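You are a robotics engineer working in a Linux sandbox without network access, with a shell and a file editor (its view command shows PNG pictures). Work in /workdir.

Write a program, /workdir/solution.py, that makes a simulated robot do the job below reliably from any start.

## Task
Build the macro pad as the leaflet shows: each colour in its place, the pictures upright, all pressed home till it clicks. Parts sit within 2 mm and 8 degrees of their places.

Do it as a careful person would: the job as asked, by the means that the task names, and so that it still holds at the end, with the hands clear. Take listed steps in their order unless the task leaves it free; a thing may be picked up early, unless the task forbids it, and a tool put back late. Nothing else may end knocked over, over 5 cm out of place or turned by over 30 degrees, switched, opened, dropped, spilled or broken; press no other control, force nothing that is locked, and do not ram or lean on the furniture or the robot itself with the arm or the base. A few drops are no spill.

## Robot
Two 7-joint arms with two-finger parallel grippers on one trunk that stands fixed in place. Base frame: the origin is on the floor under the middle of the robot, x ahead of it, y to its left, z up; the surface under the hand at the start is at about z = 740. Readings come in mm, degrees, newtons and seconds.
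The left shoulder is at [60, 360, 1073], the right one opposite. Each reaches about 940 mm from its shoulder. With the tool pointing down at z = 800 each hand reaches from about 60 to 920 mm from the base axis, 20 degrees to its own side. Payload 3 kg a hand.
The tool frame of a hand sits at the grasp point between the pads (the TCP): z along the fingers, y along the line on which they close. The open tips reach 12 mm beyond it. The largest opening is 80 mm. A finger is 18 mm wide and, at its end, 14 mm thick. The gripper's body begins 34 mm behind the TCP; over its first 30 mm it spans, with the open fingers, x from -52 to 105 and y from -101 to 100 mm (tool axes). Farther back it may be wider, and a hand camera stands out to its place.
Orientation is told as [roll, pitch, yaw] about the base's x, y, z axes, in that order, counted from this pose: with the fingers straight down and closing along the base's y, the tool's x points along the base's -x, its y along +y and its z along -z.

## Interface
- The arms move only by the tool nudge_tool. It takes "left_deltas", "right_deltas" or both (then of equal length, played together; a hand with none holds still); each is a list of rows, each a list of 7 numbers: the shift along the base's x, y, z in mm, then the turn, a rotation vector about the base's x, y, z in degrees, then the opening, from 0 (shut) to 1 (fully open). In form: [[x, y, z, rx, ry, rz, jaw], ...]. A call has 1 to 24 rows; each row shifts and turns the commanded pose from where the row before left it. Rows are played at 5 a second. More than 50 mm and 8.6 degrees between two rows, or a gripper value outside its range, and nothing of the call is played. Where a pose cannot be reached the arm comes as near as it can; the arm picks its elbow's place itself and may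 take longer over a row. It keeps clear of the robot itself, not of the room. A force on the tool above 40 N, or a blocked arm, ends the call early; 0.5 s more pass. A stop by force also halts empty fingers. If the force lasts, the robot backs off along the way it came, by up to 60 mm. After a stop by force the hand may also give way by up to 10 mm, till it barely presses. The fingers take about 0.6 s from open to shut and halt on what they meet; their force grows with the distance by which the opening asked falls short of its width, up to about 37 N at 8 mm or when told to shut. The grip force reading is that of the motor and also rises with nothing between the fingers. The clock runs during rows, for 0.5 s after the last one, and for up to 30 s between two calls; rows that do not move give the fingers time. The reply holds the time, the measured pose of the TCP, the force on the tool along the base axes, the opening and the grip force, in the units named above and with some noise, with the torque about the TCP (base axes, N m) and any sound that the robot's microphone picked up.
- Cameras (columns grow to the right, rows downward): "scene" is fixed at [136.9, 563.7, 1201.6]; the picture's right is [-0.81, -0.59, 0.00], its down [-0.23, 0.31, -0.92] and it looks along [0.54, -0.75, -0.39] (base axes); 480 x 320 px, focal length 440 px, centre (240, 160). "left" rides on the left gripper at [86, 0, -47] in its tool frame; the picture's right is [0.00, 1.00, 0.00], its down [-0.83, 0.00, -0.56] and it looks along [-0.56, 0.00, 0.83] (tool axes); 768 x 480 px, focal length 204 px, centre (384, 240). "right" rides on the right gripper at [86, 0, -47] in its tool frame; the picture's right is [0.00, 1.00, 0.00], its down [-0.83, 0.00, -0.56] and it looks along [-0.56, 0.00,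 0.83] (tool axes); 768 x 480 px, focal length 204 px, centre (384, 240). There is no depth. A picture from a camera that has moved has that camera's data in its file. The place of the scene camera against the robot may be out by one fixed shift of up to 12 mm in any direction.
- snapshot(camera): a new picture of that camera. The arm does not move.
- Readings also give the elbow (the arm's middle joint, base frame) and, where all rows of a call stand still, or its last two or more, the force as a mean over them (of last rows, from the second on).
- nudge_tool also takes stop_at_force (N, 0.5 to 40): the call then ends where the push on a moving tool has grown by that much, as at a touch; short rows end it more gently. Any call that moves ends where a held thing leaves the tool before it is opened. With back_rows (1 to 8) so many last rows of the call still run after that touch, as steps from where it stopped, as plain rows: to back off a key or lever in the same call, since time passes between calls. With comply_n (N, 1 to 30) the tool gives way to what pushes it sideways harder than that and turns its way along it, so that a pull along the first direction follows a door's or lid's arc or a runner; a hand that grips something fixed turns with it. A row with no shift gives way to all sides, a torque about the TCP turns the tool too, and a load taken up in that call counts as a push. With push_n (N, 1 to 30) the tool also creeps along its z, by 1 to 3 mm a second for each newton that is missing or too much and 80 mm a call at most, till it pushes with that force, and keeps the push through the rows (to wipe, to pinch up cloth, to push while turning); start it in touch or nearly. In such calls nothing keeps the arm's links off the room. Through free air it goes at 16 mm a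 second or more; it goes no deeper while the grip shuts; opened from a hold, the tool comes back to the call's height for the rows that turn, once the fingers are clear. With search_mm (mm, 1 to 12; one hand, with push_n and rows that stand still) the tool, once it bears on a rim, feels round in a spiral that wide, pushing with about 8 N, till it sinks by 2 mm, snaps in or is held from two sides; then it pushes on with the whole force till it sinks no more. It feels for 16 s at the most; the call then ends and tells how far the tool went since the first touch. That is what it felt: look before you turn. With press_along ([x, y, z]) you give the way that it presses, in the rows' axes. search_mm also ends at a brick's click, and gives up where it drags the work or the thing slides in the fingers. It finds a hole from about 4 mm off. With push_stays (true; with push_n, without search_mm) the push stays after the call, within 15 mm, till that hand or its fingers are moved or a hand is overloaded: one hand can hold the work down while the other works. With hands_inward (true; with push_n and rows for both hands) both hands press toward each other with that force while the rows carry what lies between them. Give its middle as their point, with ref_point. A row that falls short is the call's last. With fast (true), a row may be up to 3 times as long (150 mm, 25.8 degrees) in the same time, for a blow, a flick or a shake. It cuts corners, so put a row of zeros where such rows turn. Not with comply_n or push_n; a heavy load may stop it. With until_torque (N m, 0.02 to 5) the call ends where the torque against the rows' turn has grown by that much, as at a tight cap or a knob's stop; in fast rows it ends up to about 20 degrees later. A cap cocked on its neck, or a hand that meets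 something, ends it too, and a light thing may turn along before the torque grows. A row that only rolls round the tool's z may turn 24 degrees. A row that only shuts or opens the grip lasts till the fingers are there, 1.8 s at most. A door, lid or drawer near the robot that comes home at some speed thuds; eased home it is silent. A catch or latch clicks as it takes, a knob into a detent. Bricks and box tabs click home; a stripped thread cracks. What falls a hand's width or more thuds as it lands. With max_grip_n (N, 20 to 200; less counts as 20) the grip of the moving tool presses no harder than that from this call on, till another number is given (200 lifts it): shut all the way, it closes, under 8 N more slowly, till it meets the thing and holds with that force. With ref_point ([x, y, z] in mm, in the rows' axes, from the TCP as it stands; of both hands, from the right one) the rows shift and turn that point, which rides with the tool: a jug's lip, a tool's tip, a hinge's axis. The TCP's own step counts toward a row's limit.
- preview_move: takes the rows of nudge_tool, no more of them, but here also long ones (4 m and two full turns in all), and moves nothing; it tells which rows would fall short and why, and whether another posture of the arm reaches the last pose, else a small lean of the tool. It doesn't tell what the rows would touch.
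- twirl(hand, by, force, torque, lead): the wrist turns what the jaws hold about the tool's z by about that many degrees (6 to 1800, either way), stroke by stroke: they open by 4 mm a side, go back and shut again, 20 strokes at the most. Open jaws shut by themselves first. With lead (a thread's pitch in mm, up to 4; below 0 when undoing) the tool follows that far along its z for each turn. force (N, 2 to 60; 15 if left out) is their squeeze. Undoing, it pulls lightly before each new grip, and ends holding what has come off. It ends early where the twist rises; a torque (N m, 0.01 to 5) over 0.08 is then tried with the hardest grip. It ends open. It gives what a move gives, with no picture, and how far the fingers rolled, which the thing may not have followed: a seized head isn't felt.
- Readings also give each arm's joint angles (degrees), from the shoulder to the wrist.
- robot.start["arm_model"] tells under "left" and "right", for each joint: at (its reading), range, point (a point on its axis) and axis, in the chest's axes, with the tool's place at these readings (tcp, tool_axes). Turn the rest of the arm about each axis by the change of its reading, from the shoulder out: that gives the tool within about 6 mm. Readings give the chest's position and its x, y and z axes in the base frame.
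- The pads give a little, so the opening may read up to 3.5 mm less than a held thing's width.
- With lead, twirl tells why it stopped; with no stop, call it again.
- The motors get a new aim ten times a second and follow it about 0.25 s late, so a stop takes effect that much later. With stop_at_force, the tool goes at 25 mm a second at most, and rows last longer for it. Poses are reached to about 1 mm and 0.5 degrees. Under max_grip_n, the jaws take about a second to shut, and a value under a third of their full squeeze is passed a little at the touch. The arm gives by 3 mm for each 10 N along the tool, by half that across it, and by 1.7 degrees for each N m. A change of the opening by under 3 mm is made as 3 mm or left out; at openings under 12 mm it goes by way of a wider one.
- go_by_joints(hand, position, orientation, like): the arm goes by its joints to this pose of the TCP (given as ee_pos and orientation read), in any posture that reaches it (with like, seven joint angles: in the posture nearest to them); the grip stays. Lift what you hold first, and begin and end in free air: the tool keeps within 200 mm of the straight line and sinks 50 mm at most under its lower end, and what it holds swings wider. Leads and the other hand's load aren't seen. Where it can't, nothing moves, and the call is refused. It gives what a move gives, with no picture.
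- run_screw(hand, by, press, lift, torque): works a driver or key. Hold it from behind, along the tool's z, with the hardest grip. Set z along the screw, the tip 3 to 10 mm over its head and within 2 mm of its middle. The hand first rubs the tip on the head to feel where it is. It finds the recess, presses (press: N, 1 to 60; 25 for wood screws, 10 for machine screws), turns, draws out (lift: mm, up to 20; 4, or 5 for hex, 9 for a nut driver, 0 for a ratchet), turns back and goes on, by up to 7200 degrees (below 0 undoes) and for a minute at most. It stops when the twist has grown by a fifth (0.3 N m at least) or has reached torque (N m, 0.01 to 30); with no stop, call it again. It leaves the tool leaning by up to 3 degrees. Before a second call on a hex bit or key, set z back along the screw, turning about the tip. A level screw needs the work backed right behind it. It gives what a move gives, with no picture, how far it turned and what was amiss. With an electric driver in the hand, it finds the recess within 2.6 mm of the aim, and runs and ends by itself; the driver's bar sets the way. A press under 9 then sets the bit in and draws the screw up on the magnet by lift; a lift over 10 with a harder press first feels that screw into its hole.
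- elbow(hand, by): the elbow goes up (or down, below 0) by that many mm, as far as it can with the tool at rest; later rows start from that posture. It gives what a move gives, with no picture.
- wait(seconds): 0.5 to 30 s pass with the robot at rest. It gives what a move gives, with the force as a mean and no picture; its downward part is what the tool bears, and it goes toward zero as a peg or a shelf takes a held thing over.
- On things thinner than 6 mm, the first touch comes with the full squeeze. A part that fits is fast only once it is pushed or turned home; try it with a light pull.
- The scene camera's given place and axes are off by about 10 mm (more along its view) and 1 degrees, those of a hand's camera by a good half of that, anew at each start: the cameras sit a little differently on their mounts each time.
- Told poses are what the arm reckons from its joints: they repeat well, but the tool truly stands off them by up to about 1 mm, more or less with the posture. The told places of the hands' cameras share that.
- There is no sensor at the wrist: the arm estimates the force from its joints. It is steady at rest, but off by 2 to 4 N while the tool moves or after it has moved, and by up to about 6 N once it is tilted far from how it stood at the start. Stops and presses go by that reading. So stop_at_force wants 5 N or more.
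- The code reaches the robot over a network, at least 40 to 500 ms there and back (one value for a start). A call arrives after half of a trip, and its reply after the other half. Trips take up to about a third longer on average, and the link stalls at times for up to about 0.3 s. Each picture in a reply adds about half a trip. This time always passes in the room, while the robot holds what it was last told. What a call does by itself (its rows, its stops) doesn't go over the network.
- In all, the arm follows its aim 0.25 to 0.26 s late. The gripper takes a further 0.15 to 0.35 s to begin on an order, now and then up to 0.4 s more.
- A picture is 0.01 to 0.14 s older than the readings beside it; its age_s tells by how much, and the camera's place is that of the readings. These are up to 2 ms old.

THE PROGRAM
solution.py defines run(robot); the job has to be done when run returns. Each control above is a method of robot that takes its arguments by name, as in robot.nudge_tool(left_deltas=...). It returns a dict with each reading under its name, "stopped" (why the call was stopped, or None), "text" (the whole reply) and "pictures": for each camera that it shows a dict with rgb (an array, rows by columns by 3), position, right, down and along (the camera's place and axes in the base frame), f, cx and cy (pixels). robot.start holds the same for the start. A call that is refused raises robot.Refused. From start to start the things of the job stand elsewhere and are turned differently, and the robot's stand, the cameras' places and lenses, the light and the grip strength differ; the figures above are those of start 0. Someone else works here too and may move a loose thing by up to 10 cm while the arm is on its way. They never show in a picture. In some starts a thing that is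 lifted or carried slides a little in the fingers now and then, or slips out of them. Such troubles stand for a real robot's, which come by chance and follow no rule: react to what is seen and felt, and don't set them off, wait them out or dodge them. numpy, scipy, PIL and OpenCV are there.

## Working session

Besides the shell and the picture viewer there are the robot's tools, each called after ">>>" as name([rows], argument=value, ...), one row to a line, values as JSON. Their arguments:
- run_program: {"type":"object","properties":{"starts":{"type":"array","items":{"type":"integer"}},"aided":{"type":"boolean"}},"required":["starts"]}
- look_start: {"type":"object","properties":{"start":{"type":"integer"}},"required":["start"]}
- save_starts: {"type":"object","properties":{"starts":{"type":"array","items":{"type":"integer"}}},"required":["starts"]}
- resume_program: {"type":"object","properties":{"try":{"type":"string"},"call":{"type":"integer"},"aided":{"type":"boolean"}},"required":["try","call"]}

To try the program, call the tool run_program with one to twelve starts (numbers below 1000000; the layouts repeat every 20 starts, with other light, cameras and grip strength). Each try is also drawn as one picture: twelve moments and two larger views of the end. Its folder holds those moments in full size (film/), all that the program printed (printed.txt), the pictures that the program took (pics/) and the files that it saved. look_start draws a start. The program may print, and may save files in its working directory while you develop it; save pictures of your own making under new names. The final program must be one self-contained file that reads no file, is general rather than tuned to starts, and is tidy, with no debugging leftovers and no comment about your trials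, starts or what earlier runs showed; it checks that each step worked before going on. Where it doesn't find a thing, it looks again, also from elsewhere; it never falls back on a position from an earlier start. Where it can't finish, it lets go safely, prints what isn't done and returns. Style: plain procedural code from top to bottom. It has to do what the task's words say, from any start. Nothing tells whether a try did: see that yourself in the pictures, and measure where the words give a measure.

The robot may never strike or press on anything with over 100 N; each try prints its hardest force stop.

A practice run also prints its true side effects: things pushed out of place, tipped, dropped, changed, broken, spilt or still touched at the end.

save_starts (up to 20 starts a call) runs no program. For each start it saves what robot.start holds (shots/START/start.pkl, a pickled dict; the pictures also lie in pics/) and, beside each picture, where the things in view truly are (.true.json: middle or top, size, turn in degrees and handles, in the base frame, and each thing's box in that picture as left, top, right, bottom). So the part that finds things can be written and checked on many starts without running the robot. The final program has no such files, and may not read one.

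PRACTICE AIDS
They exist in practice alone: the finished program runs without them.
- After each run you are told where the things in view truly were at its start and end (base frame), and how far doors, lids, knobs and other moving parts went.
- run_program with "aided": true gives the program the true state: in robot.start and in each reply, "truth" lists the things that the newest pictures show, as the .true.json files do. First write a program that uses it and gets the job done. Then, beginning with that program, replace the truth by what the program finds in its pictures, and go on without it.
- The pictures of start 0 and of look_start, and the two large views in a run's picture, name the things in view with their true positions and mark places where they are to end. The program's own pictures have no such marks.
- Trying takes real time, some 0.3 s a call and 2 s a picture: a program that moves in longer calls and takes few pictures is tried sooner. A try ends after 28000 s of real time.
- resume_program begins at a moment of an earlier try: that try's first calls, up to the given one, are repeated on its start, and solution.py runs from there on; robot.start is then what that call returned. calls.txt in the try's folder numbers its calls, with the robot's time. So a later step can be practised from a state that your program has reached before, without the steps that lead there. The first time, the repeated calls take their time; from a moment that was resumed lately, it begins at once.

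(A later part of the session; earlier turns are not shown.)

```bash
cd /workdir; sed -n 1,420p sol.py
```

```text
"""Builds the macro pad: board, plate, switches, keycaps and knob, each pressed home.

The hand cameras are first calibrated on the ring printed on the pad's base. Things are then located
by fitting small solid models to pairs of pictures. Each part goes through one loop: look at it, then
press it home if it sits on its place, carry it there if it can be taken squarely, or else turn it
over on a free patch of the table.

Lengths are in mm, angles in degrees and forces in N. Poses are 4 x 4 matrices in the robot's base frame.
"""
from contextlib import suppress
from functools import lru_cache
from itertools import product
from types import SimpleNamespace

import cv2
import numpy as np
from numpy.linalg import inv, lstsq, norm
from scipy.ndimage import gaussian_filter, maximum_filter
from scipy.optimize import least_squares, linear_sum_assignment
from scipy.spatial.transform import Rotation

# The leaflet's plan in the pad's frame (x toward the knob, y to the top of the pictures): place, switch,
# keycap and picture. This order leaves the most room for the fingers between the keys.
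PLAN = [((14, 15), 'blue', 'white', 'bell'), ((14, -15), 'purple', 'black', 'flash'),
        ((-16, 15), 'yellow', 'teal', 'camera'), ((-16, -15), 'white', 'pink', 'heart'),
        ((-46, 15), 'red', 'orange', 'play'), ((-46, -15), 'green', 'red', 'microphone')]
KNOB_AT = (46, 0)
POSTS = [(-64, 21), (-64, -21), (65, 12), (65, -12)]
TABLE = 740
TABLE_EDGE = 250

# Colours as multiples of the grey of the mat that the kit lies on.
PALETTE = {
    'red': (1.03, .4, .36), 'yellow': (1.26, 1.01, .34), 'blue': (.37, .52, .87), 'green': (.45, .8, .49),
    'white': (1.25, 1.2, 1.14), 'purple': (.69, .47, .86), 'orange': (1.25, .67, .29), 'teal': (.32, .75, .73),
    'pink': (1.12, .68, .8), 'black': (.33, .33, .33), 'steel': (1.55, 1.52, 1.54), 'brass': (1.4, 1.07, .42),
    'slate': (.5, .49, .57), 'laminate': (.37, .67, .47), 'grey': (1, 1, 1), 'dim': (.55, .55, .55),
    'wood': (1.34, 1.13, .86), 'paper': (1.2, 1.15, 1.1),
}
SYMBOLS = {
    'play': [(-2.9, 4.4), (-2.9, -4.4), (4.4, 0)],
    'camera': [(-5.1, 2.3), (-5.1, -2.3), (-4.5, -2.9), (1.3, -2.9), (1.9, -2.3), (1.9, -.5), (5.3, -3),
               (5.3, 3), (1.9, .5), (1.9, 2.3), (1.3, 2.9), (-4.5, 2.9)],
    'bell': [(0, 4.6), (-1.8, 3.8), (-2.6, 1.6), (-4.5, -2.6), (-.6, -2.6), (-1.1, -3.7), (0, -4.7),
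             (1.1, -3.7), (.6, -2.6), (4.5, -2.6), (2.6, 1.6), (1.8, 3.8)],
    'microphone': [(0, 5.1), (-1.4, 4.5), (-2, 3.1), (-2, .1), (-.7, -1.6), (-.7, -3.9), (-3.1, -3.9),
                   (-3.1, -5.4), (3.1, -5.4), (3.1, -3.9), (.7, -3.9), (.7, -1.6), (2, .1), (2, 3.1), (1.4, 4.5)],
    'heart': [(0, 2.9), (-1.2, 4), (-3, 4.1), (-4.6, 2.7), (-4.5, .6), (0, -4.7), (4.5, .6), (4.6, 2.7),
              (3, 4.1), (1.2, 4)],
    'flash': [(1.9, 5.68), (-4.03, -.9), (-.66, -.87), (-1.9, -5.68), (4.03, 1.17), (.66, 1.13)],
}

# Per kind of part. rests: tilts at which it lies still. spins: turns about its axis at which it can be
# gripped. same: turns that leave it unchanged. width, waist: size and height of the gripped faces.
# depths: how far the finger tips may pass the waist. top: height of the face that is pressed.
# proud: how far it stands above its place before it clicks; the board only rests on the posts.
# lead_in: the force that it may take to slide into place. core: its middle's least gap to what it lies on.
KINDS = {
    'board': SimpleNamespace(rests=(0,), spins=(0, 180), same=(0,), width=58, waist=-.8,
                             depths=(2.3, 1.5), top=0, proud=0, lead_in=9),
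    'plate': SimpleNamespace(rests=(0,), spins=(0, 180), same=(0,), width=58, waist=-2,
                             depths=(3.3, 2.3, 1, -.3), top=0, proud=1.3, lead_in=9),
    'switch': SimpleNamespace(rests=(0, 31, 74, 98, 124, 140), spins=range(0, 360, 90), same=range(0, 360, 90),
                              width=15, waist=1.5, depths=(4, 2.6, 1.5), top=9, proud=1.3, lead_in=7, core=-.5),
    'cap': SimpleNamespace(rests=(0, 92, 112, 180), spins=range(0, 360, 90), same=(0,), width=18, waist=-2.5,
                           depths=(4, 2.5, 1.5, .7, 0), top=5.5, proud=1.2, lead_in=7, core=2),
    'knob': SimpleNamespace(rests=(0, 85, 180), spins=range(0, 360, 30), same=range(0, 360, 30), width=22,
                            waist=2, depths=(4, 2.5, 1, 0), top=8.5, proud=1.2, lead_in=16, core=5),
}
FLAT = ('mat', 'base', 'board', 'plate')
LEVELS = TABLE + np.array([0, 8, 15, 23, 31, 38, 48])

SIDE = {'left': 1, 'right': -1}
DOWN = np.diag([-1., 1, -1, 1])
RIGHTS_ITSELF = 40
TIP = 12
LENS = np.array([86, 0, -47])
GRIP = 20
LOOKOUTS = (600, 40), (570, 160), (560, -100), (500, 0)
# For a close look: the hand's pitch, and how far its fingers stand beyond the thing.
STANCES = (0, 55), (0, 25), (15, 55), (30, 55), (-20, 20)
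STEEP_STANCES = (0, 55), (15, 55), (30, 55)
BATCH = 100000  # Model points that are looked up in a picture at once.
rng = np.random.default_rng(0)


# ---------------------------------------------------------------- geometry

def shift(x=0, y=0, z=0):
    pose = np.eye(4)
    pose[:3, 3] = x, y, z
    return pose


def turn(roll=0, pitch=0, yaw=0):
    pose = np.eye(4)
    pose[:3, :3] = Rotation.from_euler('xyz', [roll, pitch, yaw], degrees=True).as_matrix()
    return pose


def nudged(poses, steps):
    """The poses, each shifted by steps[:3] and turned about its origin by the rotation vector steps[3:]."""
    out = np.broadcast_to(poses, steps.shape[:-1] + (4, 4)).copy()
    turns = Rotation.from_rotvec(steps[..., 3:].reshape(-1, 3), degrees=True).as_matrix()
    out[..., :3, :3] = turns.reshape(steps.shape[:-1] + (3, 3)) @ out[..., :3, :3]
    out[..., :3, 3] += steps[..., :3]
    return out


def apply(pose, points):
    return np.asarray(points, float) @ pose[:3, :3].T + pose[:3, 3]


def unit(vectors):
    return vectors / np.maximum(norm(vectors, axis=-1, keepdims=True), 1e-9)


def lattice(*axes):
    return np.array(list(product(*axes)), float)


def tilt_of(poses):
    return np.degrees(np.arccos(np.clip(poses[..., 2, 2], -1, 1)))


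def heading_of(pose):
    return np.degrees(np.arctan2(-pose[0, 1], pose[1, 1]))


def level(pose, height):
    return shift(*pose[:2, 3], height) @ turn(yaw=heading_of(pose))


def distance(a, b):
    return norm(a[:3, 3] - b[:3, 3])


def angle(a, b):
    return np.degrees(np.arccos(np.clip(((a[:3, :3] * b[:3, :3]).sum() - 1) / 2, -1, 1)))


# ---------------------------------------------------------------- models of the things

def polygon(radius, sides=4, at=(0, 0), stretch=(0, 0)):
    a = (np.arange(sides) + .5) * 2 * np.pi / sides
    ring = np.c_[np.cos(a), np.sin(a)]
    return ring * radius / np.cos(np.pi / sides) + np.sign(ring) * stretch + at


def solid(profile, sides=4, at=(0, 0), stretch=(0, 0)):
    """A stack of polygons; the profile lists (radius, height, colour of the band that follows)."""
    return SimpleNamespace(profile=profile, sides=sides, at=at, stretch=stretch)


def slab(length, width, low, high, colour, at=(0, 0), sides=4):
    r = min(length, width) / 2
    return solid([(0, low, colour), (r, low, colour), (r, high, colour), (0, high, None)],
                 sides, at, (length / 2 - r, width / 2 - r))


def drawing(kind, symbol=None):
    """Solids and printed outlines of a thing. Flat things have their origin on top, parts in the middle."""
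    keys = [key[0] for key in PLAN]
    post_holes = [(polygon(2.7, 12, at), 0, 'dim') for at in POSTS]
    if kind == 'mat':
        strips = [slab(122, 22, 0, 7, 'dim', (178, y)) for y in (22, 68)]
        rails = [slab(8, 40, 0, 13, 'dim', at) for at in product((-225, -165), (-52, 46))]
        return [slab(570, 220, -8, 0, 'grey')] + strips + rails, []
    if kind == 'base':
        body = solid([(0, -12, 'slate'), (35, -12, 'slate'), (35, -1.2, 'slate'), (33.8, 0, 'slate'), (0, 0, None)],
                     stretch=(41, 0))
        posts = [slab(d, d, 0, z, 'brass', at, 6) for at in POSTS for d, z in ((8.6, 4), (4.4, 12))]
        return [body] + posts, [(polygon(13.2, 24, KNOB_AT), 0, 'orange'), (polygon(9.9, 24, KNOB_AT), 0, 'slate')]
    if kind == 'board':
        encoder = [slab(12, 12, 0, 6.5, 'steel', KNOB_AT), slab(6, 6, 6.5, 24.4, 'steel', KNOB_AT, 10)]
        prints = [(polygon(r, 4, at), 0, ink) for at in keys for r, ink in ((7.3, 'white'), (6.7, 'laminate'))]
        return [slab(140, 58, -1.6, 0, 'laminate')] + encoder, prints + post_holes
    if kind == 'plate':
        holes = [(polygon(7.05, 4, at), 0, 'dim') for at in keys + [KNOB_AT]]
        return [slab(140, 58, -1.5, 0, 'brass')], holes + post_holes
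    if kind == 'switch':
        housing = solid([(0, -6, 'black'), (6, -6, 'black'), (6.95, -3.6, 'black'), (6.95, -1.1, 'body'),
                         (7.7, -1.1, 'body'), (7.25, 3.2, 'body'), (5.7, 5.5, 'body'), (3.3, 5.5, 'black'),
                         (0, 5.5, None)])
        pin = solid([(0, -9, 'black'), (1, -9, 'black'), (1.9, -8, 'black'), (1.9, -6, None)], 10)
        return [housing, pin, slab(4, 1.2, 5.5, 9, 'body'), slab(1.2, 4, 5.5, 9, 'body')], []
    if kind == 'cap':
        shell = solid([(0, 0, 'body'), (2.3, 0, 'body'), (2.3, -3.5, 'body'), (8, -3.5, 'body'), (8, -5.5, 'body'),
                       (8.9, -5.5, 'body'), (8.8, .9, 'body'), (7, 5.5, 'body'), (0, 5.5, None)])
        return [shell], [(SYMBOLS[symbol], 5.5, 'black' if symbol in ('heart', 'bell') else 'white')]
    return [solid([(0, 0, 'black'), (3.2, 0, 'black'), (3.2, -8.5, 'body'), (10.7, -8.5, 'knurl'),
                   (10.7, 4.6, 'body'), (11, 4.6, 'body'), (10.6, 8.5, 'body'), (0, 8.5, None)], 24)], []


def rings_of(body):
    return [np.c_[polygon(r, body.sides, body.at, body.stretch), np.full(body.sides, z)] for r, z, _ in body.profile]


def inside(solids, points):
    hit = np.zeros(points.shape[:-1], bool)
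    for body in solids:
        outline = np.array([band[:2] for band in body.profile], float)
        outline = np.vstack([(0, outline[0, 1]), outline, (0, outline[-1, 1])])
        low = outline[:, 1].min() - .2
        section = np.zeros((int(np.ptp(outline[:, 1]) * 10) + 6, int(outline[:, 0].max() * 10) + 4), np.uint8)
        cv2.fillPoly(section, [np.round((outline - (0, low)) * 10).astype(np.int32)], 1)
        x, y = (np.abs(points[..., i] - body.at[i]) - body.stretch[i] for i in (0, 1))
        radius = np.maximum(x, y) if body.sides == 4 else np.hypot(x, y)
        hit |= section[np.clip((points[..., 2] - low) * 10 + .5, 0, section.shape[0] - 1).astype(int),
                       np.clip(radius * 10 + .5, 0, section.shape[1] - 1).astype(int)] > 0
    return hit


def faces_and_edges(solids, prints):
    faces, edges = [], []
    for body in solids:
        rings, below = rings_of(body), None
        for a, b, (_, _, colour) in zip(rings, rings[1:], body.profile):
            a2, b2 = np.roll(a, -1, 0), np.roll(b, -1, 0)
            normal = unit(np.cross(b2 - a, b - a2))
            for k in range(body.sides):
                faces.append((a[k], a2[k], b[k], b2[k], normal[k], colour))
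                edges.append((a[k], b[k], normal[k], normal[k - 1], .3 * (colour == 'knurl')))
                if below:
                    edges.append((a[k], a2[k], normal[k], below[0][k], colour != below[1]))
            below = normal, colour
    up = np.array([0, 0, 1.])
    for outline, z, _ in prints:
        ring = np.c_[outline, np.full(len(outline), z)]
        edges += [(a, b, up, up, 1) for a, b in zip(ring, np.roll(ring, -1, 0))]
    return faces, [edge for edge in edges if edge[4] or edge[2] @ edge[3] < .999]


def direction_bin(d):
    slope = np.arctan2(d[..., 2], np.hypot(d[..., 0], d[..., 1])) / np.pi + .5
    heading = np.arctan2(d[..., 1], d[..., 0]) / (2 * np.pi) + .5
    return np.minimum(slope * 18, 17).astype(int) * 24 + np.minimum(heading * 24, 23).astype(int)


@lru_cache(None)
def model(kind, symbol=None):
    """Points spread over a thing's faces and edges, with how much each shows from every direction."""
    solids, prints = drawing(kind, symbol)
    faces, edges = faces_and_edges(solids, prints)
    slope, heading = (lattice(np.arange(-85, 90, 10), np.arange(-172.5, 180, 15)) * np.pi / 180).T
    sights = np.c_[np.cos(slope) * np.cos(heading), np.cos(slope) * np.sin(heading), np.sin(slope)]
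    areas = np.array([norm(np.cross(f[3] - f[0], f[2] - f[1])) / 2 for f in faces])
    lengths = np.array([norm(e[1] - e[0]) for e in edges])
    samples = []
    for i in range(1600):
        sizes = lengths if i % 2 else areas
        ends = np.cumsum(sizes)
        at = (i // 2 * .6180339887) % 1 * ends[-1]
        k = np.searchsorted(ends, at, 'right')
        u = (ends[k] - at) / sizes[k]
        if i % 2:
            a, b, n1, n2, marked = edges[k]
            facing = (sights @ n1 > 0) * 1 + (sights @ n2 > 0)
            strength = np.choose(facing, [0, 1, max(marked, .5 * (n1 @ n2 < .95))])
            weight = 2.5 * ends[-1] * strength * norm(np.cross(sights, unit(b - a)), axis=1)
            samples.append((a + u * (b - a), unit(n1 + n2), unit(b - a), None, weight))
            continue
        a, a2, b, b2, normal, colour = faces[k]
        w1, w2 = norm(a2 - a), norm(b2 - b)
        v = u if abs(w1 - w2) < 1e-6 else (np.sqrt(w1 ** 2 + u * (w2 ** 2 - w1 ** 2)) - w1) / (w2 - w1)
        across = (i // 2 * .7548776662) % 1
        point = (1 - v) * (a + across * (a2 - a)) + v * (b + across * (b2 - b))
        weight = ends[-1] * np.maximum(sights @ normal, 0) * (kind not in FLAT)
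        for outline, z, ink in prints:
            if abs(point[2] - z) < .01 and cv2.pointPolygonTest(np.float32(outline), tuple(point[:2]), False) > 0:
                colour, weight = ink, 3 * weight
        samples.append((point, normal, np.zeros(3), None if kind in FLAT else colour, weight))
    points, normals, tangents, colours, weights = zip(*samples)
    points, weights = np.float32(points), np.float32(weights).T.copy()
    for reach in (0, .4, .8, 1.5, 2.5, 4, 6, 8, 11):
        weights[inside(solids, np.float32(points + .15 * np.array(normals) + reach * sights[:, None]))] = 0
    names = sorted(set(colours) - {None})
    corners = [np.vstack(rings_of(body)) for body in solids]
    return SimpleNamespace(points=points, tangents=np.float32(tangents), weights=weights, colours=names,
                           layers=np.array([8 + names.index(c) if c else -1 for c in colours]),
                           corners=np.unique(np.vstack(corners).round(3), axis=0),
                           boxes=[(shift(*(c.max(0) + c.min(0)) / 2), np.ptp(c, axis=0) / 2) for c in corners])


def new_thing(name, kind, colour=None, symbol=None, place=(0, 0, 0)):
    return SimpleNamespace(name=name, kind=kind, colour=colour, symbol=symbol, shape=model(kind, symbol),
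                           place=shift(*place), pose=None, stock=None, home=False, legible=symbol != 'flash')


def list_parts():
    """The parts in the leaflet's order, each with its place in the pad's frame."""
    parts = [new_thing('circuit board', 'board', place=(0, 0, 5.6)),
             new_thing('switch plate', 'plate', place=(0, 0, 10.8))]
    parts += [new_thing(f'{colour} switch', 'switch', colour, place=(*at, 12)) for at, colour, _, _ in PLAN]
    parts += [new_thing(f'{colour} {symbol} keycap', 'cap', colour, symbol, (*at, 22.5))
              for at, _, colour, symbol in PLAN]
    return parts + [new_thing('volume knob', 'knob', 'steel', place=(*KNOB_AT, 25.5))]


# ---------------------------------------------------------------- fitting models to pictures

def project(view, points):
    q = (np.asarray(points) - view.pose[:3, 3]) @ view.pose[:3, :3]
    return q[..., :2] / np.maximum(q[..., 2:], 1) * view.focal + view.centre


def colour_bin(rgb):
    r, g, b = np.moveaxis(np.log(np.maximum(rgb, 0) + .06), -1, 0)
    cell = np.stack([(r - g) / .04 + 32, (b - g) / .04 + 40, (r + g + b) / .36 + 22])
    return np.ravel_multi_index(cell.astype(int), (70, 64, 30), mode='clip')


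def colour_density(bins):
    counts = np.bincount(bins.ravel(), minlength=70 * 64 * 30).reshape(70, 64, 30)
    return gaussian_filter(np.float32(counts / bins.size), .8, truncate=3).ravel()


@lru_cache(None)
def paint_density(colour, ceiling):
    """How a paint can look, given changes of saturation and light, warm shade and the camera's overexposure."""
    n, paint = 60000, np.log(PALETTE[colour])
    logs = paint + (paint - paint.mean()) * rng.normal(0, .2, (n, 1)) + rng.normal(0, .25, (n, 1))
    logs -= rng.exponential(1, (n, 1)) * (.19, .22, .27)
    if paint[2] < paint.max() - .4:  # Light thrown back by the brass plate deepens these paints.
        logs -= rng.random((n, 1)) ** 6 * (0, .1, .7)
    return colour_density(colour_bin(np.minimum(np.exp(logs) + rng.normal(0, .01, (n, 3)), ceiling)))


def window(view, centre, radius):
    """The part of a view that shows a ball around centre, with its edges in eight directions."""
    uv = project(view, centre + radius * unit(lattice(*[(-1, 0, 1)] * 3)))
    size = np.array(view.rgb.shape[1::-1])
    u0, v0 = np.clip(uv.min(0), 0, size - 8).astype(int)
    u1, v1 = np.clip(uv.max(0), (u0 + 8, v0 + 8), size).astype(int)
    rgb = view.rgb[v0:v1, u0:u1] / view.grey
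    logs = cv2.GaussianBlur(np.log(rgb + .15), (0, 0), .5)
    du, dv = cv2.Scharr(logs, -1, 1, 0) / 32, cv2.Scharr(logs, -1, 0, 1) / 32
    edges, noise = [], .015 ** 2
    for a in np.float32(np.arange(8) * np.pi / 8):
        across = ((dv * np.cos(a) - du * np.sin(a)) ** 2).mean(2)
        along = ((du * np.cos(a) + dv * np.sin(a)) ** 2).mean(2)
        edges.append(np.log((across + noise) / (1.5 * along + noise)).clip(0) / 2 - .25)
    lens = np.array([[view.focal, 0, view.centre[0] - u0 + 1], [0, view.focal, view.centre[1] - v0 + 1], [0, 0, 1]])
    bins = colour_bin(rgb)
    return SimpleNamespace(eye=view.pose[:3, 3], matrix=lens @ inv(view.pose)[:3], edges=edges, bins=bins,
                           usual=colour_density(bins)[bins] + 2e-5, vivid=np.clip(5 * np.ptp(logs, axis=2) - 3.3, 0, 1),
                           scale=view.focal / max((centre - view.pose[:3, 3]) @ view.pose[:3, 2], 40),
                           ceiling=tuple(255 / view.grey))


def evidence(win, colour):
    """Per pixel, the log odds that it shows this paint. Steel mirrors a lot, so only vivid colours rule it out."""
    odds = np.log(.85 * paint_density(colour, win.ceiling)[win.bins] / win.usual + .15)
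    return np.float32(odds.clip(0, 1) - .7 * win.vivid if colour == 'steel' else odds.clip(None, 1.5))


def layers_for(thing, wins, blur):
    """For each window, its camera and its edge and colour evidence, blurred by so many mm and stacked."""
    colours = [thing.colour if c in ('body', 'knurl') else c for c in thing.shape.colours]
    stacks = []
    for win in wins:
        layers = win.edges + [evidence(win, c) for c in colours]
        if blur:
            size = 2 * int(blur * win.scale * .7 + .5) + 1
            layers[:8] = [cv2.dilate(a, np.ones((size, size))) for a in layers[:8]]
            layers = [cv2.GaussianBlur(a, (0, 0), blur * win.scale) for a in layers]
        stacks.append((win.eye, win.matrix, len(win.bins) + 2, np.vstack([np.pad(a, 1) for a in layers])))
    return stacks


def merits(shape, stacks, seeds, poses, count):
    """How well the pictures support each of poses[i], all near seeds[i], judged by count model points."""
    batch = max(BATCH // (poses.shape[1] * count), 1)
    if len(seeds) > batch:
        return np.vstack([merits(shape, stacks, seeds[i:i + batch], poses[i:i + batch], count)
                          for i in range(0, len(seeds), batch)])
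    points, total = shape.points[:count], 0
    homogeneous = np.float32(np.c_[points, np.ones(count)].T)
    for lens, matrix, height, stack in stacks:
        eye = np.float32(np.einsum('sji,sj->si', seeds[:, :3, :3], lens - seeds[:, :3, 3]))
        weight = shape.weights[direction_bin(eye[:, None] - points), np.arange(count)]
        camera = np.float32(matrix @ seeds)
        q, t = camera @ homogeneous, camera[:, :, :3] @ shape.tangents[:count].T
        slant = np.arctan2(t[:, 1] * q[:, 2] - q[:, 1] * t[:, 2], t[:, 0] * q[:, 2] - q[:, 0] * t[:, 2])
        layer = np.where(shape.layers[:count] < 0, np.round(slant * (8 / np.pi)) % 8, shape.layers[:count])
        q = np.float32(matrix @ poses) @ homogeneous
        depth = np.maximum(q[:, :, 2], 1)
        u = q[:, :, 0] / depth
        v = np.clip(q[:, :, 1] / depth, 0, height - 1) + np.float32(layer * height)[:, None]
        found = cv2.remap(stack, u.reshape(-1, count), v.reshape(-1, count), cv2.INTER_LINEAR).reshape(u.shape)
        total = total + (found @ weight[:, :, None])[..., 0]
    sunk = TABLE - 1 - poses[..., 2, 3] - (poses[..., 2, :3] @ shape.corners.T).min(-1)
    overturned = np.clip(.5 - poses[..., 2, 2], 0, None)
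    return total * 2 / count / len(stacks) - 30 * sunk.clip(0) - 35 * overturned


def climb(shape, stacks, seeds, spread, rounds, tries, count=1600):
    """Improves all seeds at once by random search with a self-adapting spread; returns the best first."""
    cover = np.tile(np.diag(np.square(spread) + 1e-12), (len(seeds), 1, 1))
    share = np.log(tries // 4 + .5) - np.log(np.arange(1, tries // 4 + 1))
    share /= share.sum()
    for _ in range(rounds):
        steps = rng.normal(size=(len(seeds), tries // 2, 6)) @ np.linalg.cholesky(cover).transpose(0, 2, 1)
        steps = np.concatenate([steps, -steps], 1)
        order = np.argsort(-merits(shape, stacks, seeds, nudged(seeds[:, None], steps), count), 1)
        best = np.take_along_axis(steps, order[:, :tries // 4, None], 1)
        seeds = nudged(seeds, share @ best)
        cover = .4 * cover + .6 * np.einsum('k,ski,skj->sij', share, best, best)
    merit = merits(shape, stacks, seeds, seeds[:, None], count)[:, 0]
    order = np.argsort(-merit)
    return seeds[order], merit[order]


@lru_cache(None)
def attitudes(kind, resting):
    """Orientations to start from: those in which a part lies on a level surface, or all."""
    period = {'switch': 90, 'cap': 360, 'knob': 1}[kind]
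    if resting:
        return np.array([turn(yaw=heading) @ turn(pitch=tilt) @ turn(yaw=spin) for tilt in KINDS[kind].rests
                         for heading in range(0, 360 if tilt % 180 else period, 10)
```

```bash
cd /workdir; sed -n 420,950p sol.py
```

```text
                         for heading in range(0, 360 if tilt % 180 else period, 10)
                         for spin in range(0, period if tilt % 180 else 1, 90)])
    rings = [(tilt, round(20 * np.sin(np.radians(tilt)))) for tilt in range(18, 180, 18)]
    return np.array([turn(yaw=360 * k / n) @ turn(pitch=tilt) @ turn(yaw=spin)
                     for tilt, n in rings for k in range(n) for spin in range(0, period, 18)])


def settled(kind, tilts):
    """The tilts at which a part comes to rest when it is set down at these."""
    rests = np.array(KINDS[kind].rests)
    return rests[np.abs(np.subtract.outer(tilts, rests)).argmin(-1)]


def at_rest(kind, pose):
    return abs(settled(kind, tilt_of(pose)) - tilt_of(pose)) < 1


def leaders(poses, n, taken):
    """The first n distinct poses of each band of tilt; those within the room that is taken come last."""
    bands = {}
    poses = poses[np.argsort(gaps(taken, poses[:, :3, 3]).min(0) < 0, kind='stable')]
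    for pose, band in zip(poses, np.digitize(tilt_of(poses), (15, 52, 86, 105, 132))):
        rivals = bands.setdefault(band, [])
        if len(rivals) < n and all(distance(pose, r) > 2 or angle(pose, r) > 14 for r in rivals):
            rivals.append(pose)
    return np.concatenate(list(bands.values()))


def blob_centres(wins, colour, near):
    """For each height over the table, where near that spot the colour shows most; and how strongly."""
    steps = np.arange(-16, 17)
    grid = lattice(TABLE + np.arange(64), near[0] + steps, near[1] + steps, [1])[:, (1, 2, 0, 3)].reshape(64, -1, 4)
    total = 0
    for win in wins:
        blob = cv2.GaussianBlur(evidence(win, colour).clip(0), (0, 0), 5 * win.scale)
        q = grid @ win.matrix.T
        total = total + cv2.remap(blob, np.float32(q[..., :2] / q[..., 2:] - 1), None, cv2.INTER_LINEAR)
    return grid[np.arange(len(grid)), total.argmax(1), :3], total.max() / len(wins)


def fit_part(part, wins, near, taken):
    """Pose and merit of a small part. A leaning pose must fit clearly better than the best resting one."""
    shape, found = part.shape, []
    centres, _ = blob_centres(wins, part.colour, near)
    coarse, medium, fine = (layers_for(part, wins, blur) for blur in (1, .4, 0))
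    for resting in (True, False):
        seeds = attitudes(part.kind, resting)
        heights = np.add.outer(LEVELS - TABLE, -(seeds[:, 2, :3] @ shape.corners.T).min(1))
        seeds = np.tile(seeds, (len(LEVELS), 1, 1))
        seeds[:, :3, 3] = centres[np.int32(heights.ravel() + .5)]
        if part.colour == 'steel':  # Its colour hardly tells where its middle is.
            seeds = np.concatenate([shift(*at) @ seeds for at in lattice(*[range(-16, 17, 8)] * 2)])
        spread = np.array([1, 1, 1, 0, 0, 5] if resting else [1, 1, 1, 5, 5, 5])
        seeds, _ = climb(shape, coarse, seeds, spread, 0, 4, 160)
        seeds, _ = climb(shape, coarse, leaders(seeds, 24, taken), spread * 1.5, 4, 16, 300)
        seeds, _ = climb(shape, medium, leaders(seeds, 5, taken), spread * .8, 6, 24, 500)
        seeds = leaders(seeds, 1, taken)
        if part.pose is not None and resting == at_rest(part.kind, part.pose):
            seeds = np.concatenate([seeds, [part.pose]])
        if part.kind == 'cap':
            seeds = np.concatenate([seeds @ turn(yaw=spin) for spin in (0, 90, 180, 270)])
        seeds, _ = climb(shape, fine, seeds, spread * .5, 5, 32, 800)
        seeds, merit = climb(shape, fine, seeds[:3], spread * .25, 10, 48)
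        merit[gaps(taken, seeds[:, :3, 3]).min(0) < 0] = 0
        found.append((seeds[merit.argmax()], merit.max()))
    return found[int(found[1][1] > found[0][1] + 90)]


def fit_flat(thing, views, guesses, lean=0):
    """Pose of a flat thing within some mm of one of the guesses, and the mean strength of its edges there."""
    radius, stacks = norm(thing.shape.corners, axis=1).max(), []
    spread = np.array([1, 1, 1, lean, lean, 75 / radius])
    seeds = np.concatenate([nudged(guess, rng.normal(size=(6, 6)) * spread * 1.5) for guess in guesses])
    for blur, keep in ((1.5, None), (.6, 12), (0, 3)):
        stacks.clear()  # These windows are large, so only one set is kept in memory.
        stacks += layers_for(thing, (window(view, guesses[0][:3, 3], 1.2 * radius) for view in views), blur)
        seeds, merit = climb(thing.shape, stacks, seeds[:keep], spread * (blur + .25), 10, 24)
    for *_, stack in stacks:
        stack.fill(1)
    return seeds[0], merit[0] / max(merits(thing.shape, stacks, seeds[:1], seeds[:1, None], 1600)[0, 0], 1)


def fit_loose_flat(part, views, before):
    """The same for a board or plate that may have fallen, and so may lie elsewhere, reversed or aslant."""
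    fits = [fit_flat(part, views, [level(before, before[2, 3])])]
    if fits[0][1] < 1.1:
        fits.append(find_flat(part, views, before[:3, 3], 190))
        starts = [pose @ turn(yaw=yaw) for pose in (before, fits[1][0]) for yaw in (0, 180)]
        slants = [start @ turn(roll, pitch) for start in starts for roll, pitch in lattice((-12, 0, 12), (-7, 0, 7))]
        pose, strength = fit_flat(part, views, [fit_flat(part, views, slants, 1.5)[0]], 1.5)
        fits.append((pose, .9 * strength))
    return max(fits, key=lambda fit: fit[1])


def flash_vote(view, pose):
    """About 1 if the flash stands as in pose and -1 if on its head: its waist is a little off its middle."""
    x, y = np.meshgrid(np.arange(-56, 57) / 8, np.arange(-56, 57) / 8)
    outline = np.float32(SYMBOLS['flash'])
    depth = np.reshape([cv2.pointPolygonTest(outline, point, True) for point in zip(x.flat, y.flat)], x.shape)
    ink = gaussian_filter(np.clip(depth * 8 + .5, 0, 1), 3)
    even, odd = (ink + ink[::-1, ::-1]) / 2, (ink - ink[::-1, ::-1]) / 2
    dy, dx = np.gradient(even, 1 / 8)
    near = np.maximum(depth, depth[::-1, ::-1]) > -1.2
    plane = np.c_[x[near], y[near], np.ones(near.sum())]
    blurs = np.transpose([term[near] for term in (*np.gradient(dx), np.gradient(dy)[0], even * (1 - even))])
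    terms = np.c_[even[near], odd[near], dx[near, None] * plane, dy[near, None] * plane, plane, blurs]
    grey, warp = gaussian_filter((view.rgb / view.grey).mean(2), .7), np.diag([1, 1, KINDS['cap'].top])
    for _ in range(8):
        uv = np.float32(project(view, apply(pose, plane @ warp.T)))
        fit, misfit = lstsq(terms, cv2.remap(grey, uv[None], None, cv2.INTER_CUBIC)[0], rcond=None)[:2]
        if fit[0] < .1:
            return 0
        warp[:2] -= fit[2:8].reshape(2, 3) / fit[0]
    return np.clip(fit[1] / fit[0], -2, 2) if misfit[0] < len(terms) * (.1 * fit[0]) ** 2 else 0


# ---------------------------------------------------------------- views from above

def plane_points(frame, half, step):
    x, y = np.meshgrid(*(np.arange(-h, h + step / 2, step) for h in half))
    return apply(frame, np.dstack([x, y, 0 * x]))


def top_view(view, frame, half, step):
    """A view mapped onto the frame's x-y plane, with a weight that favours steep, unhidden sight."""
    points = plane_points(frame, half, step)
    uv = np.float32(project(view, points))
    steep = unit(view.pose[:3, 3] - points)[..., 2] ** 8
    return (cv2.remap(view.rgb / view.grey, uv, None, cv2.INTER_LINEAR, borderMode=cv2.BORDER_REPLICATE),
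            np.float32(steep * (cv2.remap(view.free, uv, None, cv2.INTER_LINEAR) > 252)))


def mosaic(views, frame, half, step):
    image, total = 0, 0
    for view in views:
        layer, weight = top_view(view, frame, half, step)
        image, total = image + layer * weight[..., None], total + weight
    image /= total[..., None] + 1e-12
    image[total == 0] = np.median(image[total > 0], 0) if total.any() else 1
    return image


def sketch(kind, ground, step):
    """How a flat thing looks from above, with a margin of the ground it lies on."""
    solids, prints = drawing(kind)
    half = np.ceil((np.abs(model(kind).corners[:, :2]).max(0) + 8) / step).astype(int)
    image = np.full((*(8 * half[::-1] + 4), 3), PALETTE[ground], np.float32)
    shapes = [(np.vstack(rings_of(body))[:, :2], body.profile[0][2]) for body in solids]
    for outline, colour in shapes + [(outline, ink) for outline, _, ink in prints]:
        corners = np.int32(np.round((np.array(outline) / step + half) * 4 + 1.5))
        cv2.fillConvexPoly(image, cv2.convexHull(corners), PALETTE[colour])
    return cv2.resize(image, None, fx=.25, fy=.25, interpolation=cv2.INTER_AREA)


def match_from_above(views, template, frame, half, step, headings):
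    """The pose within the frame's plane at which the template fits best, and the correlation there."""
    image = np.log(mosaic(views, frame, (half, half), step) + .15)
    template, middle = np.log(template + .15), (len(image) - 1) / 2
    mix = np.float32(3 * np.eye(3) - 2 / 3)
    image, template = (cv2.GaussianBlur(a @ mix, (0, 0), .8) for a in (image, template))
    best = None, -1
    for heading in headings:
        turned = cv2.warpAffine(image, cv2.getRotationMatrix2D((middle, middle), float(heading), 1), image.shape[:2],
                                borderMode=cv2.BORDER_REPLICATE)
        _, fit, _, corner = cv2.minMaxLoc(cv2.matchTemplate(turned, template, cv2.TM_CCOEFF_NORMED))
        if fit > best[1]:
            at = (corner + (np.array(template.shape[1::-1]) - 1) / 2 - middle) * step
            best = frame @ turn(yaw=heading) @ shift(*at), fit
    return best


def spot_flat(views, kind, around, half):
    """Rough pose of a flat thing that lies any way round near a point, and the correlation there."""
    step, ground = (4, 'wood') if kind == 'mat' else (2, 'grey')
    rough, fine = sketch(kind, ground, step), sketch(kind, ground, step / 2)
    pose, _ = match_from_above(views, rough, shift(*around), half, step, range(0, 360, 6))
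    matches = [match_from_above(views, fine, shift(z=z) @ pose, (max(rough.shape) / 2 + 16) * step, step / 2,
                                np.arange(-12, 12.1, 1)) for z in ((0,) if kind == 'mat' else (-12, 0, 12, 24))]
    return max(matches, key=lambda match: match[1])


def find_flat(thing, views, around, half):
    pose, _ = spot_flat(views, thing.kind, around, half)
    return fit_flat(thing, views, [pose, pose @ turn(yaw=180)])


def find_leaflet(views, mat):
    """Frame on the leaflet's lower edge, y pointing away from the robot: where wood gives way to paper.
    The hands keep out of the room behind it; if no such edge shows, out of the room behind the mat."""
    best, strongest = None, -np.inf
    for heading in range(-110, -69):
        frame = shift(mat[0, 3] + 215, mat[1, 3], TABLE) @ turn(yaw=heading)
        image = np.log(mosaic(views, frame, (400, 84), 2) + .1)
        warmth = image[..., 0] - image[..., 2]
        wood = np.percentile(warmth, 75)
        paper = np.clip((wood - warmth) / .25, 0, 1) * (warmth > wood - .6)
        edge = cv2.blur(paper[6:] - paper[:-6], (211, 3), borderType=cv2.BORDER_CONSTANT)
        row, column = np.unravel_index(edge.argmax(), edge.shape)
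        if edge.max() > strongest:
            best, strongest = frame @ shift(2 * column - 400, 2 * row - 78), edge.max()
    return best if strongest > .3 else shift(mat[0, 3] + 170, mat[1, 3], TABLE) @ turn(yaw=-90)


def oddness(views, mat):
    """Points all over the work area, and how much each differs from its surroundings in all four directions."""
    half = int(mat[0, 3] + 240 - TABLE_EDGE) // 2, 440
    frame = shift(TABLE_EDGE + half[0], mat[1, 3], TABLE + 11)
    total, weights = 0, 1e-4
    for view in views:
        image, weight = top_view(view, frame, half, 2)
        image = cv2.GaussianBlur(np.log(image + .15), (0, 0), .6)
        contrast = np.min([np.median([norm(image - np.roll(image, way * n, axis), axis=2) for n in (10, 14, 18)], 0)
                           for way in (1, -1) for axis in (0, 1)], 0)
        total, weights = total + weight * contrast.clip(0, .6), weights + weight
    return plane_points(frame, half, 2)[10:-10, 10:-10], (total / weights)[10:-10, 10:-10]


# ---------------------------------------------------------------- reach and room for the hands

def shoulder(hand):
    return np.array([60., 360 * SIDE[hand], 1073])


def mid_heading(hand, point):
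    """The heading in the middle of the wrist's range at that point."""
    dx, dy = point[:2] - shoulder(hand)[:2]
    return np.degrees(np.arctan2(dy, dx)) - 45 * SIDE[hand]


def angles(hand, pose):
    roll, pitch, yaw = Rotation.from_matrix((pose @ DOWN)[:3, :3]).as_euler('xyz', degrees=True)
    middle = mid_heading(hand, pose[:3, 3])
    return np.array([roll, pitch, middle + (yaw - middle + 180) % 360 - 180])


def wrist(hand, pose):
    along = pose[:3, 2]
    forearm = unit((pose[:3, 3] - shoulder(hand)) * (1, 1, 0)) - (0, 0, .45)
    return pose[:3, 3] - 207 * along - 88 * unit(forearm - along * (forearm @ along))


def strain(hand, pose):
    """The share of the arm's reach or of the wrist's turn that a pose takes, whichever is greatest."""
    twist = (heading_of(pose) - mid_heading(hand, pose[:3, 3]) + 180) % 360 - 180
    reach = norm(wrist(hand, pose) - shoulder(hand))
    return max(reach / 700, 240 / reach, abs(twist) / 148)


def within_reach(hand, pose):
    inward = unit((shoulder(hand) - pose[:3, 3]) * (1, 1, 0))
    while norm(wrist(hand, pose) - shoulder(hand)) > 695:
        pose = shift(*3 * inward) @ pose
    return pose


@lru_cache(None)
def finger_points(jaw):
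    x, share, z = lattice(np.linspace(-9, 9, 5), np.linspace(0, 1, 4), (TIP, 8, 3, -3, -15, -35)).T
    finger = np.c_[x, jaw / 2 + share * np.interp(z, (-35, 8), (26, 14.3)), z]
    return finger, finger * (1, -1, 1)


def shell_points(lens):
    """Outline of the hand behind its fingers: body, side box, wrist and the camera, whose lens sits at lens."""
    body = lattice((-25, 0, 25), np.linspace(-105, 105, 15), (-32, -70))
    side_box = lattice((-55, -42, -29), (-20, 0, 20), (-43, -65, -88))
    camera = lattice((-15, 0, 14, 29), (-24, -8, 8, 24), (3, -18, -40))
    flange = [(r * np.cos(a), r * np.sin(a), z) for a in np.arange(12) * np.pi / 6 for r, z in ((98, -112), (98, -155))]
    return np.vstack([body, side_box, camera + LENS, camera + lens, flange])


def boxes_of(things):
    return [(thing.pose @ at, half) for thing in things if thing.pose is not None for at, half in thing.shape.boxes]


def leaflet_box(job):
    return [] if job.leaflet is None else [(job.leaflet @ turn(roll=60) @ shift(0, 150, -100), (230, 170, 103))]


def room_of(boxes):
    """Boxes, given by pose and half sizes, in the form that gaps() takes."""
    return np.float32(inv([at for at, _ in boxes])[:, :3]), np.float32([half for _, half in boxes])


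def obstacles(job, but=None, brush=0):
    """All that is known to stand around, the small parts made narrower by as much as the hand may brush them."""
    large, small = (boxes_of(thing for thing in things if thing is not but)
                    for things in ([job.mat, job.base] + job.parts[:2], job.parts[2:]))
    small = [(at, half - (brush, brush, 0)) for at, half in small]
    return room_of([(shift(z=TABLE - 500), (3000, 3000, 500))] + leaflet_box(job) + large + small)


def occupied(job, part):
    """Where the middle of a small part cannot be: in, under or too near the bulk of the fittings and the pad."""
    boxes = boxes_of([job.mat, job.base] + [other for other in job.parts if other.home])
    core = KINDS[part.kind].core
    return room_of([(at @ shift(z=-20), half + (core, core, core + 20)) for at, half in boxes if half[:2].min() > 3.5])


def gaps(room, points):
    """How far each point is outside each box."""
    frames, halves = room
    return (np.abs(frames @ np.float32(np.c_[points, np.ones(len(points))].T)) - halves[:, :, None]).max(1)


def clearance(job, hand, pose, jaw, room, *load):
    """The least gap between the obstacles in room and the hand at this pose, with the points of its load."""
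    points = apply(pose, np.vstack([*finger_points(jaw), job.eyes[hand].shell, *load]))
    return gaps(room, np.vstack([points, wrist(hand, pose) - (0, 0, 68)])).min()


def usable(job, hand, pose, jaw, room, gap):
    failed = any(who == hand and distance(pose, at) < near and angle(pose, at) < 8 for who, at, near in job.failures)
    return strain(hand, pose) <= 1 and not failed and clearance(job, hand, pose, jaw, room) >= gap


# ---------------------------------------------------------------- moving the working hand

def tool(job):
    return shift(*job.reply[job.hand + '_ee_pos']) @ turn(*job.reply[job.hand + '_orientation']) @ DOWN


def opening(job):
    return job.reply[job.hand + '_gripper_width']


def force(job):
    return job.reply[job.hand + '_contact_force'][2]


def between(hand, start, goal, step):
    """Poses from start to goal, one for each row; the wrist turns the way that stays within its range."""
    a, b = angles(hand, start), angles(hand, goal)
    n = int(max(distance(start, goal) / step, np.abs(b - a).sum() / 8.3)) + 1
    return [shift(*at) @ turn(*turns) @ DOWN
            for at, turns in zip(np.linspace(start[:3, 3], goal[:3, 3], n + 1), np.linspace(a, b, n + 1))]


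def route(hand, stops, step):
    return stops[:1] + [pose for a, b in zip(stops, stops[1:]) for pose in between(hand, a, b, step)[1:]]


def lose(job, part, last_seen):
    """Notes that a part has to be searched for, and where to begin."""
    job.hints.append(np.r_[last_seen[:2, 3], TABLE + 20])
    part.pose = job.load = None


def move(job, *goals, step=40, rest=2, **options):
    """Takes the tool through the goals and lets it rest for some rows. False if it was stopped."""
    poses, jaw = route(job.hand, [tool(job), *goals], step), job.jaws[job.hand] / 80
    rows = [[*(b - a)[:3, 3].tolist(), *Rotation.from_matrix((b @ inv(a))[:3, :3]).as_rotvec(True).tolist(), jaw]
            for a, b in zip(poses, poses[1:])] + [[0, 0, 0, 0, 0, 0, jaw]] * rest
    for first in range(0, len(rows), 24):
        job.reply = job.robot.nudge_tool(**{job.hand + '_deltas': rows[first:first + 24]}, **options)
        job.clicked = job.clicked or 'snap' in job.reply['text']
        if job.load is not None and (opening(job) < 1.5 or 'left the tool' in job.reply['text']):
            print(f'The {job.load.name} slipped out of the fingers and has to be found again.')
            lose(job, job.load, tool(job))
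            set_jaw(job, job.grip + 5)  # Shutting fingers could catch it again by its stem or rim.
            return False
        if job.reply['stopped']:
            return False
    return True


def set_jaw(job, width):
    job.jaws[job.hand] = width
    move(job, max_grip_n=GRIP)


def glide(job, goal):
    """Goes to the goal straight if that way is free, else over the top and back from the leaflet."""
    start, room, jaw = tool(job), obstacles(job, job.load), job.jaws[job.hand]
    load = [] if job.load is None else [apply(job.held, job.load.shape.points[:200])]
    ways = [[goal]]
    for back, floor in ((0, 0), (0, 80), (0, 95), (0, 125), (50, 125), (100, 150), (160, 180)):
        height = max(start[2, 3], goal[2, 3], TABLE + floor)
        ways.append([shift(-x, 0, height - end[2, 3]) @ end
                     for end, x in ((start, 0), (start, back), (goal, back), (goal, 0))] + [goal])
    enough = min(12, *(clearance(job, job.hand, end, jaw, room, *load) - .5 for end in (start, goal)))
    best, widest = None, -np.inf
    for way in ways:
        way = [within_reach(job.hand, pose) for pose in route(job.hand, [start] + way, 40)[1:-1]] + [goal]
        gap = min(clearance(job, job.hand, pose, jaw, room, *load) for pose in route(job.hand, [start] + way, 12))
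        if gap > widest:
            best, widest = way, gap
        if gap >= enough:
            break
    return move(job, *best, rest=3)


def park(job):
    """Takes the working hand aside, and there unwinds the arm if it has got into a twisted posture."""
    side = SIDE[job.hand]
    glide(job, shift(560, 520 * side, TABLE + 160) @ turn(yaw=-30 * side) @ DOWN)
    if twisted(job):
        with suppress(job.robot.Refused):
            job.reply = job.robot.go_by_joints(hand=job.hand, position=[560, 520 * side, TABLE + 160],
                                               orientation=[0, 0, -30 * side], like=[-18 * side, 15, 0, 122, 0, 43, 0])


def twisted(job):
    return (np.abs(job.reply[job.hand + '_joint angles'][:5:2]) > (115, 90, 164)).any()


def travel(job, goal):
    """Goes to the goal and tells whether the tool got there; later plans avoid a pose that it could not reach."""
    if job.load is None and twisted(job):
        park(job)
    if not glide(job, goal):
        return False
    if distance(tool(job), goal) < 4 and angle(tool(job), goal) < 2.5:
        return True
    job.failures.append((job.hand, goal, 40))
    return False


def rise(job, height=30):
    move(job, shift(z=4) @ tool(job), step=2, rest=1)
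    move(job, shift(z=height - 4) @ tool(job), step=10)


def use(job, hand):
    """Makes hand the working hand; the other one waits out of the way."""
    if hand != job.hand:
        park(job)
        job.hand = hand


# ---------------------------------------------------------------- looking

def picture(job):
    """A view from the working hand, with the pixels that the hand itself leaves free."""
    shot, eye = job.robot.snapshot(camera=job.hand)['pictures'][job.hand], job.eyes[job.hand]
    told = np.eye(4)
    told[:3] = np.c_[shot['right'], shot['down'], shot['along'], shot['position']]
    view = SimpleNamespace(told=told, tool=tool(job), pose=eye.offset @ told @ eye.mount, focal=shot['f'],
                           centre=np.array([shot['cx'], shot['cy']]) - .5, rgb=np.uint8(shot['rgb']),
                           grey=np.float32(eye.grey), free=np.full(shot['rgb'].shape[:2], 255, np.uint8))
    for points in (*finger_points(round(opening(job))), lattice((-26, 26), (-105, 105), (-30, -50))):
        outline = np.int32(project(view, apply(view.tool, points)))
        cv2.fillConvexPoly(view.free, cv2.convexHull(outline), 0)
    view.free = cv2.erode(view.free, np.ones((21, 21)))
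    return view


def view_from(job, pose):
    travel(job, pose)
    return picture(job)


def look(job, target, heading, sides=(-40, 40), height=50, stances=STANCES):
    """Views of a point from sideways shifted places, the hand turned as near to heading as there is room."""
    room = obstacles(job)
    for off in sorted(range(-160, 181, 20), key=abs):
        for up, (pitch, ahead) in product((0, 25), stances):
            poses = [shift(*target) @ turn(yaw=heading + off) @ shift(ahead, side, height + up)
                     @ turn(pitch=pitch) @ DOWN for side in sides]
            if all(usable(job, job.hand, pose, job.jaws[job.hand], room, 8) for pose in poses):
                if distance(tool(job), poses[-1]) < distance(tool(job), poses[0]):
                    poses.reverse()
                return [view_from(job, pose) for pose in poses]
    return []


def nearer_hand(job, point):
    return min(SIDE, key=lambda hand: norm(point - shoulder(hand)) - 50 * (hand == job.hand))


def find_base(job, x, y):
    """Rough pose of the pad's base, seen from high above a point. False if it does not show."""
    job.base.pose = None
    set_jaw(job, 0)
    view = view_from(job, shift(x, y * SIDE[job.hand], TABLE + 220) @ DOWN)
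    pose, fit = spot_flat([view], 'base', (x + 40, 0, TABLE + 20), 330)
    if fit > .42:
        job.base.pose = level(pose, TABLE + 20)
    return fit > .42


def sight_ring(view, near, half, step, sizes):
    """The pixel at which the base's ring shows, or None."""
    image, _ = top_view(view, shift(*near), (half + 20, half + 20), step)
    best, strongest = None, .5
    for size in sizes:
        n = int(15 * size / step)
        radius = np.hypot(*np.mgrid[-n:n + 1, -n:n + 1]) * step
        ring = np.float32(np.clip((1.5 * size - abs(radius - 11.65 * size)) / step + .5, 0, 1))
        _, fit, _, corner = cv2.minMaxLoc(cv2.matchTemplate(image[..., 0] - image[..., 2], ring, cv2.TM_CCOEFF_NORMED))
        if fit > strongest:
            best, strongest = project(view, near + (*((np.add(corner, n) * step) - half - 20), 0)), fit
    return best


def calibrate(job):
    """Finds how the working hand's camera really sits, from the ring seen under many turns of the hand."""
    hand, side, eye = job.hand, SIDE[job.hand], job.eyes[job.hand]
    ring, views = apply(job.base.pose, (*KNOB_AT, 0)), []
    for twist, pitch, x, y, z in ((45, -15, 20, 0, 132), (45, 0, 20, 45, 62), (45, 0, 60, -45, 62),
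                                  (-45, -20, 0, 0, 77), (-45, 0, 80, -45, 57), (-45, 0, 0, 45, 57),
                                  (-45, 30, 40, 0, 82), (-125, 25, 40, 0, 132), (-125, 0, 80, 45, 57),
                                  (-125, 0, 0, -45, 57)):
        attitude = turn(pitch=pitch, yaw=mid_heading(hand, ring) + side * twist) @ DOWN
        views.append(view_from(job, within_reach(hand, shift(*ring) @ attitude @ shift(-x, -side * y, -z))))
    levers = np.vstack([np.c_[view.tool[:3, :3], np.eye(3)[:, :2]] for view in views])
    offset = shift(*-lstsq(levers, np.ravel([(view.told - view.tool)[:3, 3] for view in views]), rcond=None)[0][3:])

    def misses(guess, sightings):
        for view in views:
            view.pose = offset @ view.told @ nudged(np.eye(4), guess[:6])
        return np.ravel([(project(view, guess[6:]) - pixel) * norm(view.pose[:3, 3] - ring) / view.focal
                         for view, pixel in sightings])

    guess = np.r_[np.zeros(6), ring]
    for half, step, sizes in ((50, .5, 1.07 ** np.arange(-5, 7)), (10, .5, (.93, 1, 1.07)), (1, .1, [1])):
        misses(guess, [])
        sightings = [(view, sight_ring(view, guess[6:], half, step, sizes)) for view in views]
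        sightings = [sighting for sighting in sightings if sighting[1] is not None]
        if len(sightings) < 7:
            return False
        guess = least_squares(misses, guess, loss='soft_l1', f_scale=.3, args=(sightings,)).x
    if np.std(misses(guess, sightings)) > .5:
        return False
    eye.offset, eye.mount = offset, nudged(np.eye(4), guess[:6])
    eye.shell = shell_points((inv(views[0].tool) @ views[0].pose)[:3, 3])
    guesses = [shift(*guess[6:]) @ turn(yaw=heading_of(job.base.pose) + off) @ inv(shift(*KNOB_AT))
               for off in range(-15, 16, 5)]
    job.base.pose = level(fit_flat(job.base, views, guesses)[0], TABLE + 20)
    around = mosaic(views, job.base.pose @ shift(z=-12), (100, 60), 2)
    eye.grey = eye.grey * np.median(np.vstack([around[:6], around[-6:]]), (0, 1))
```

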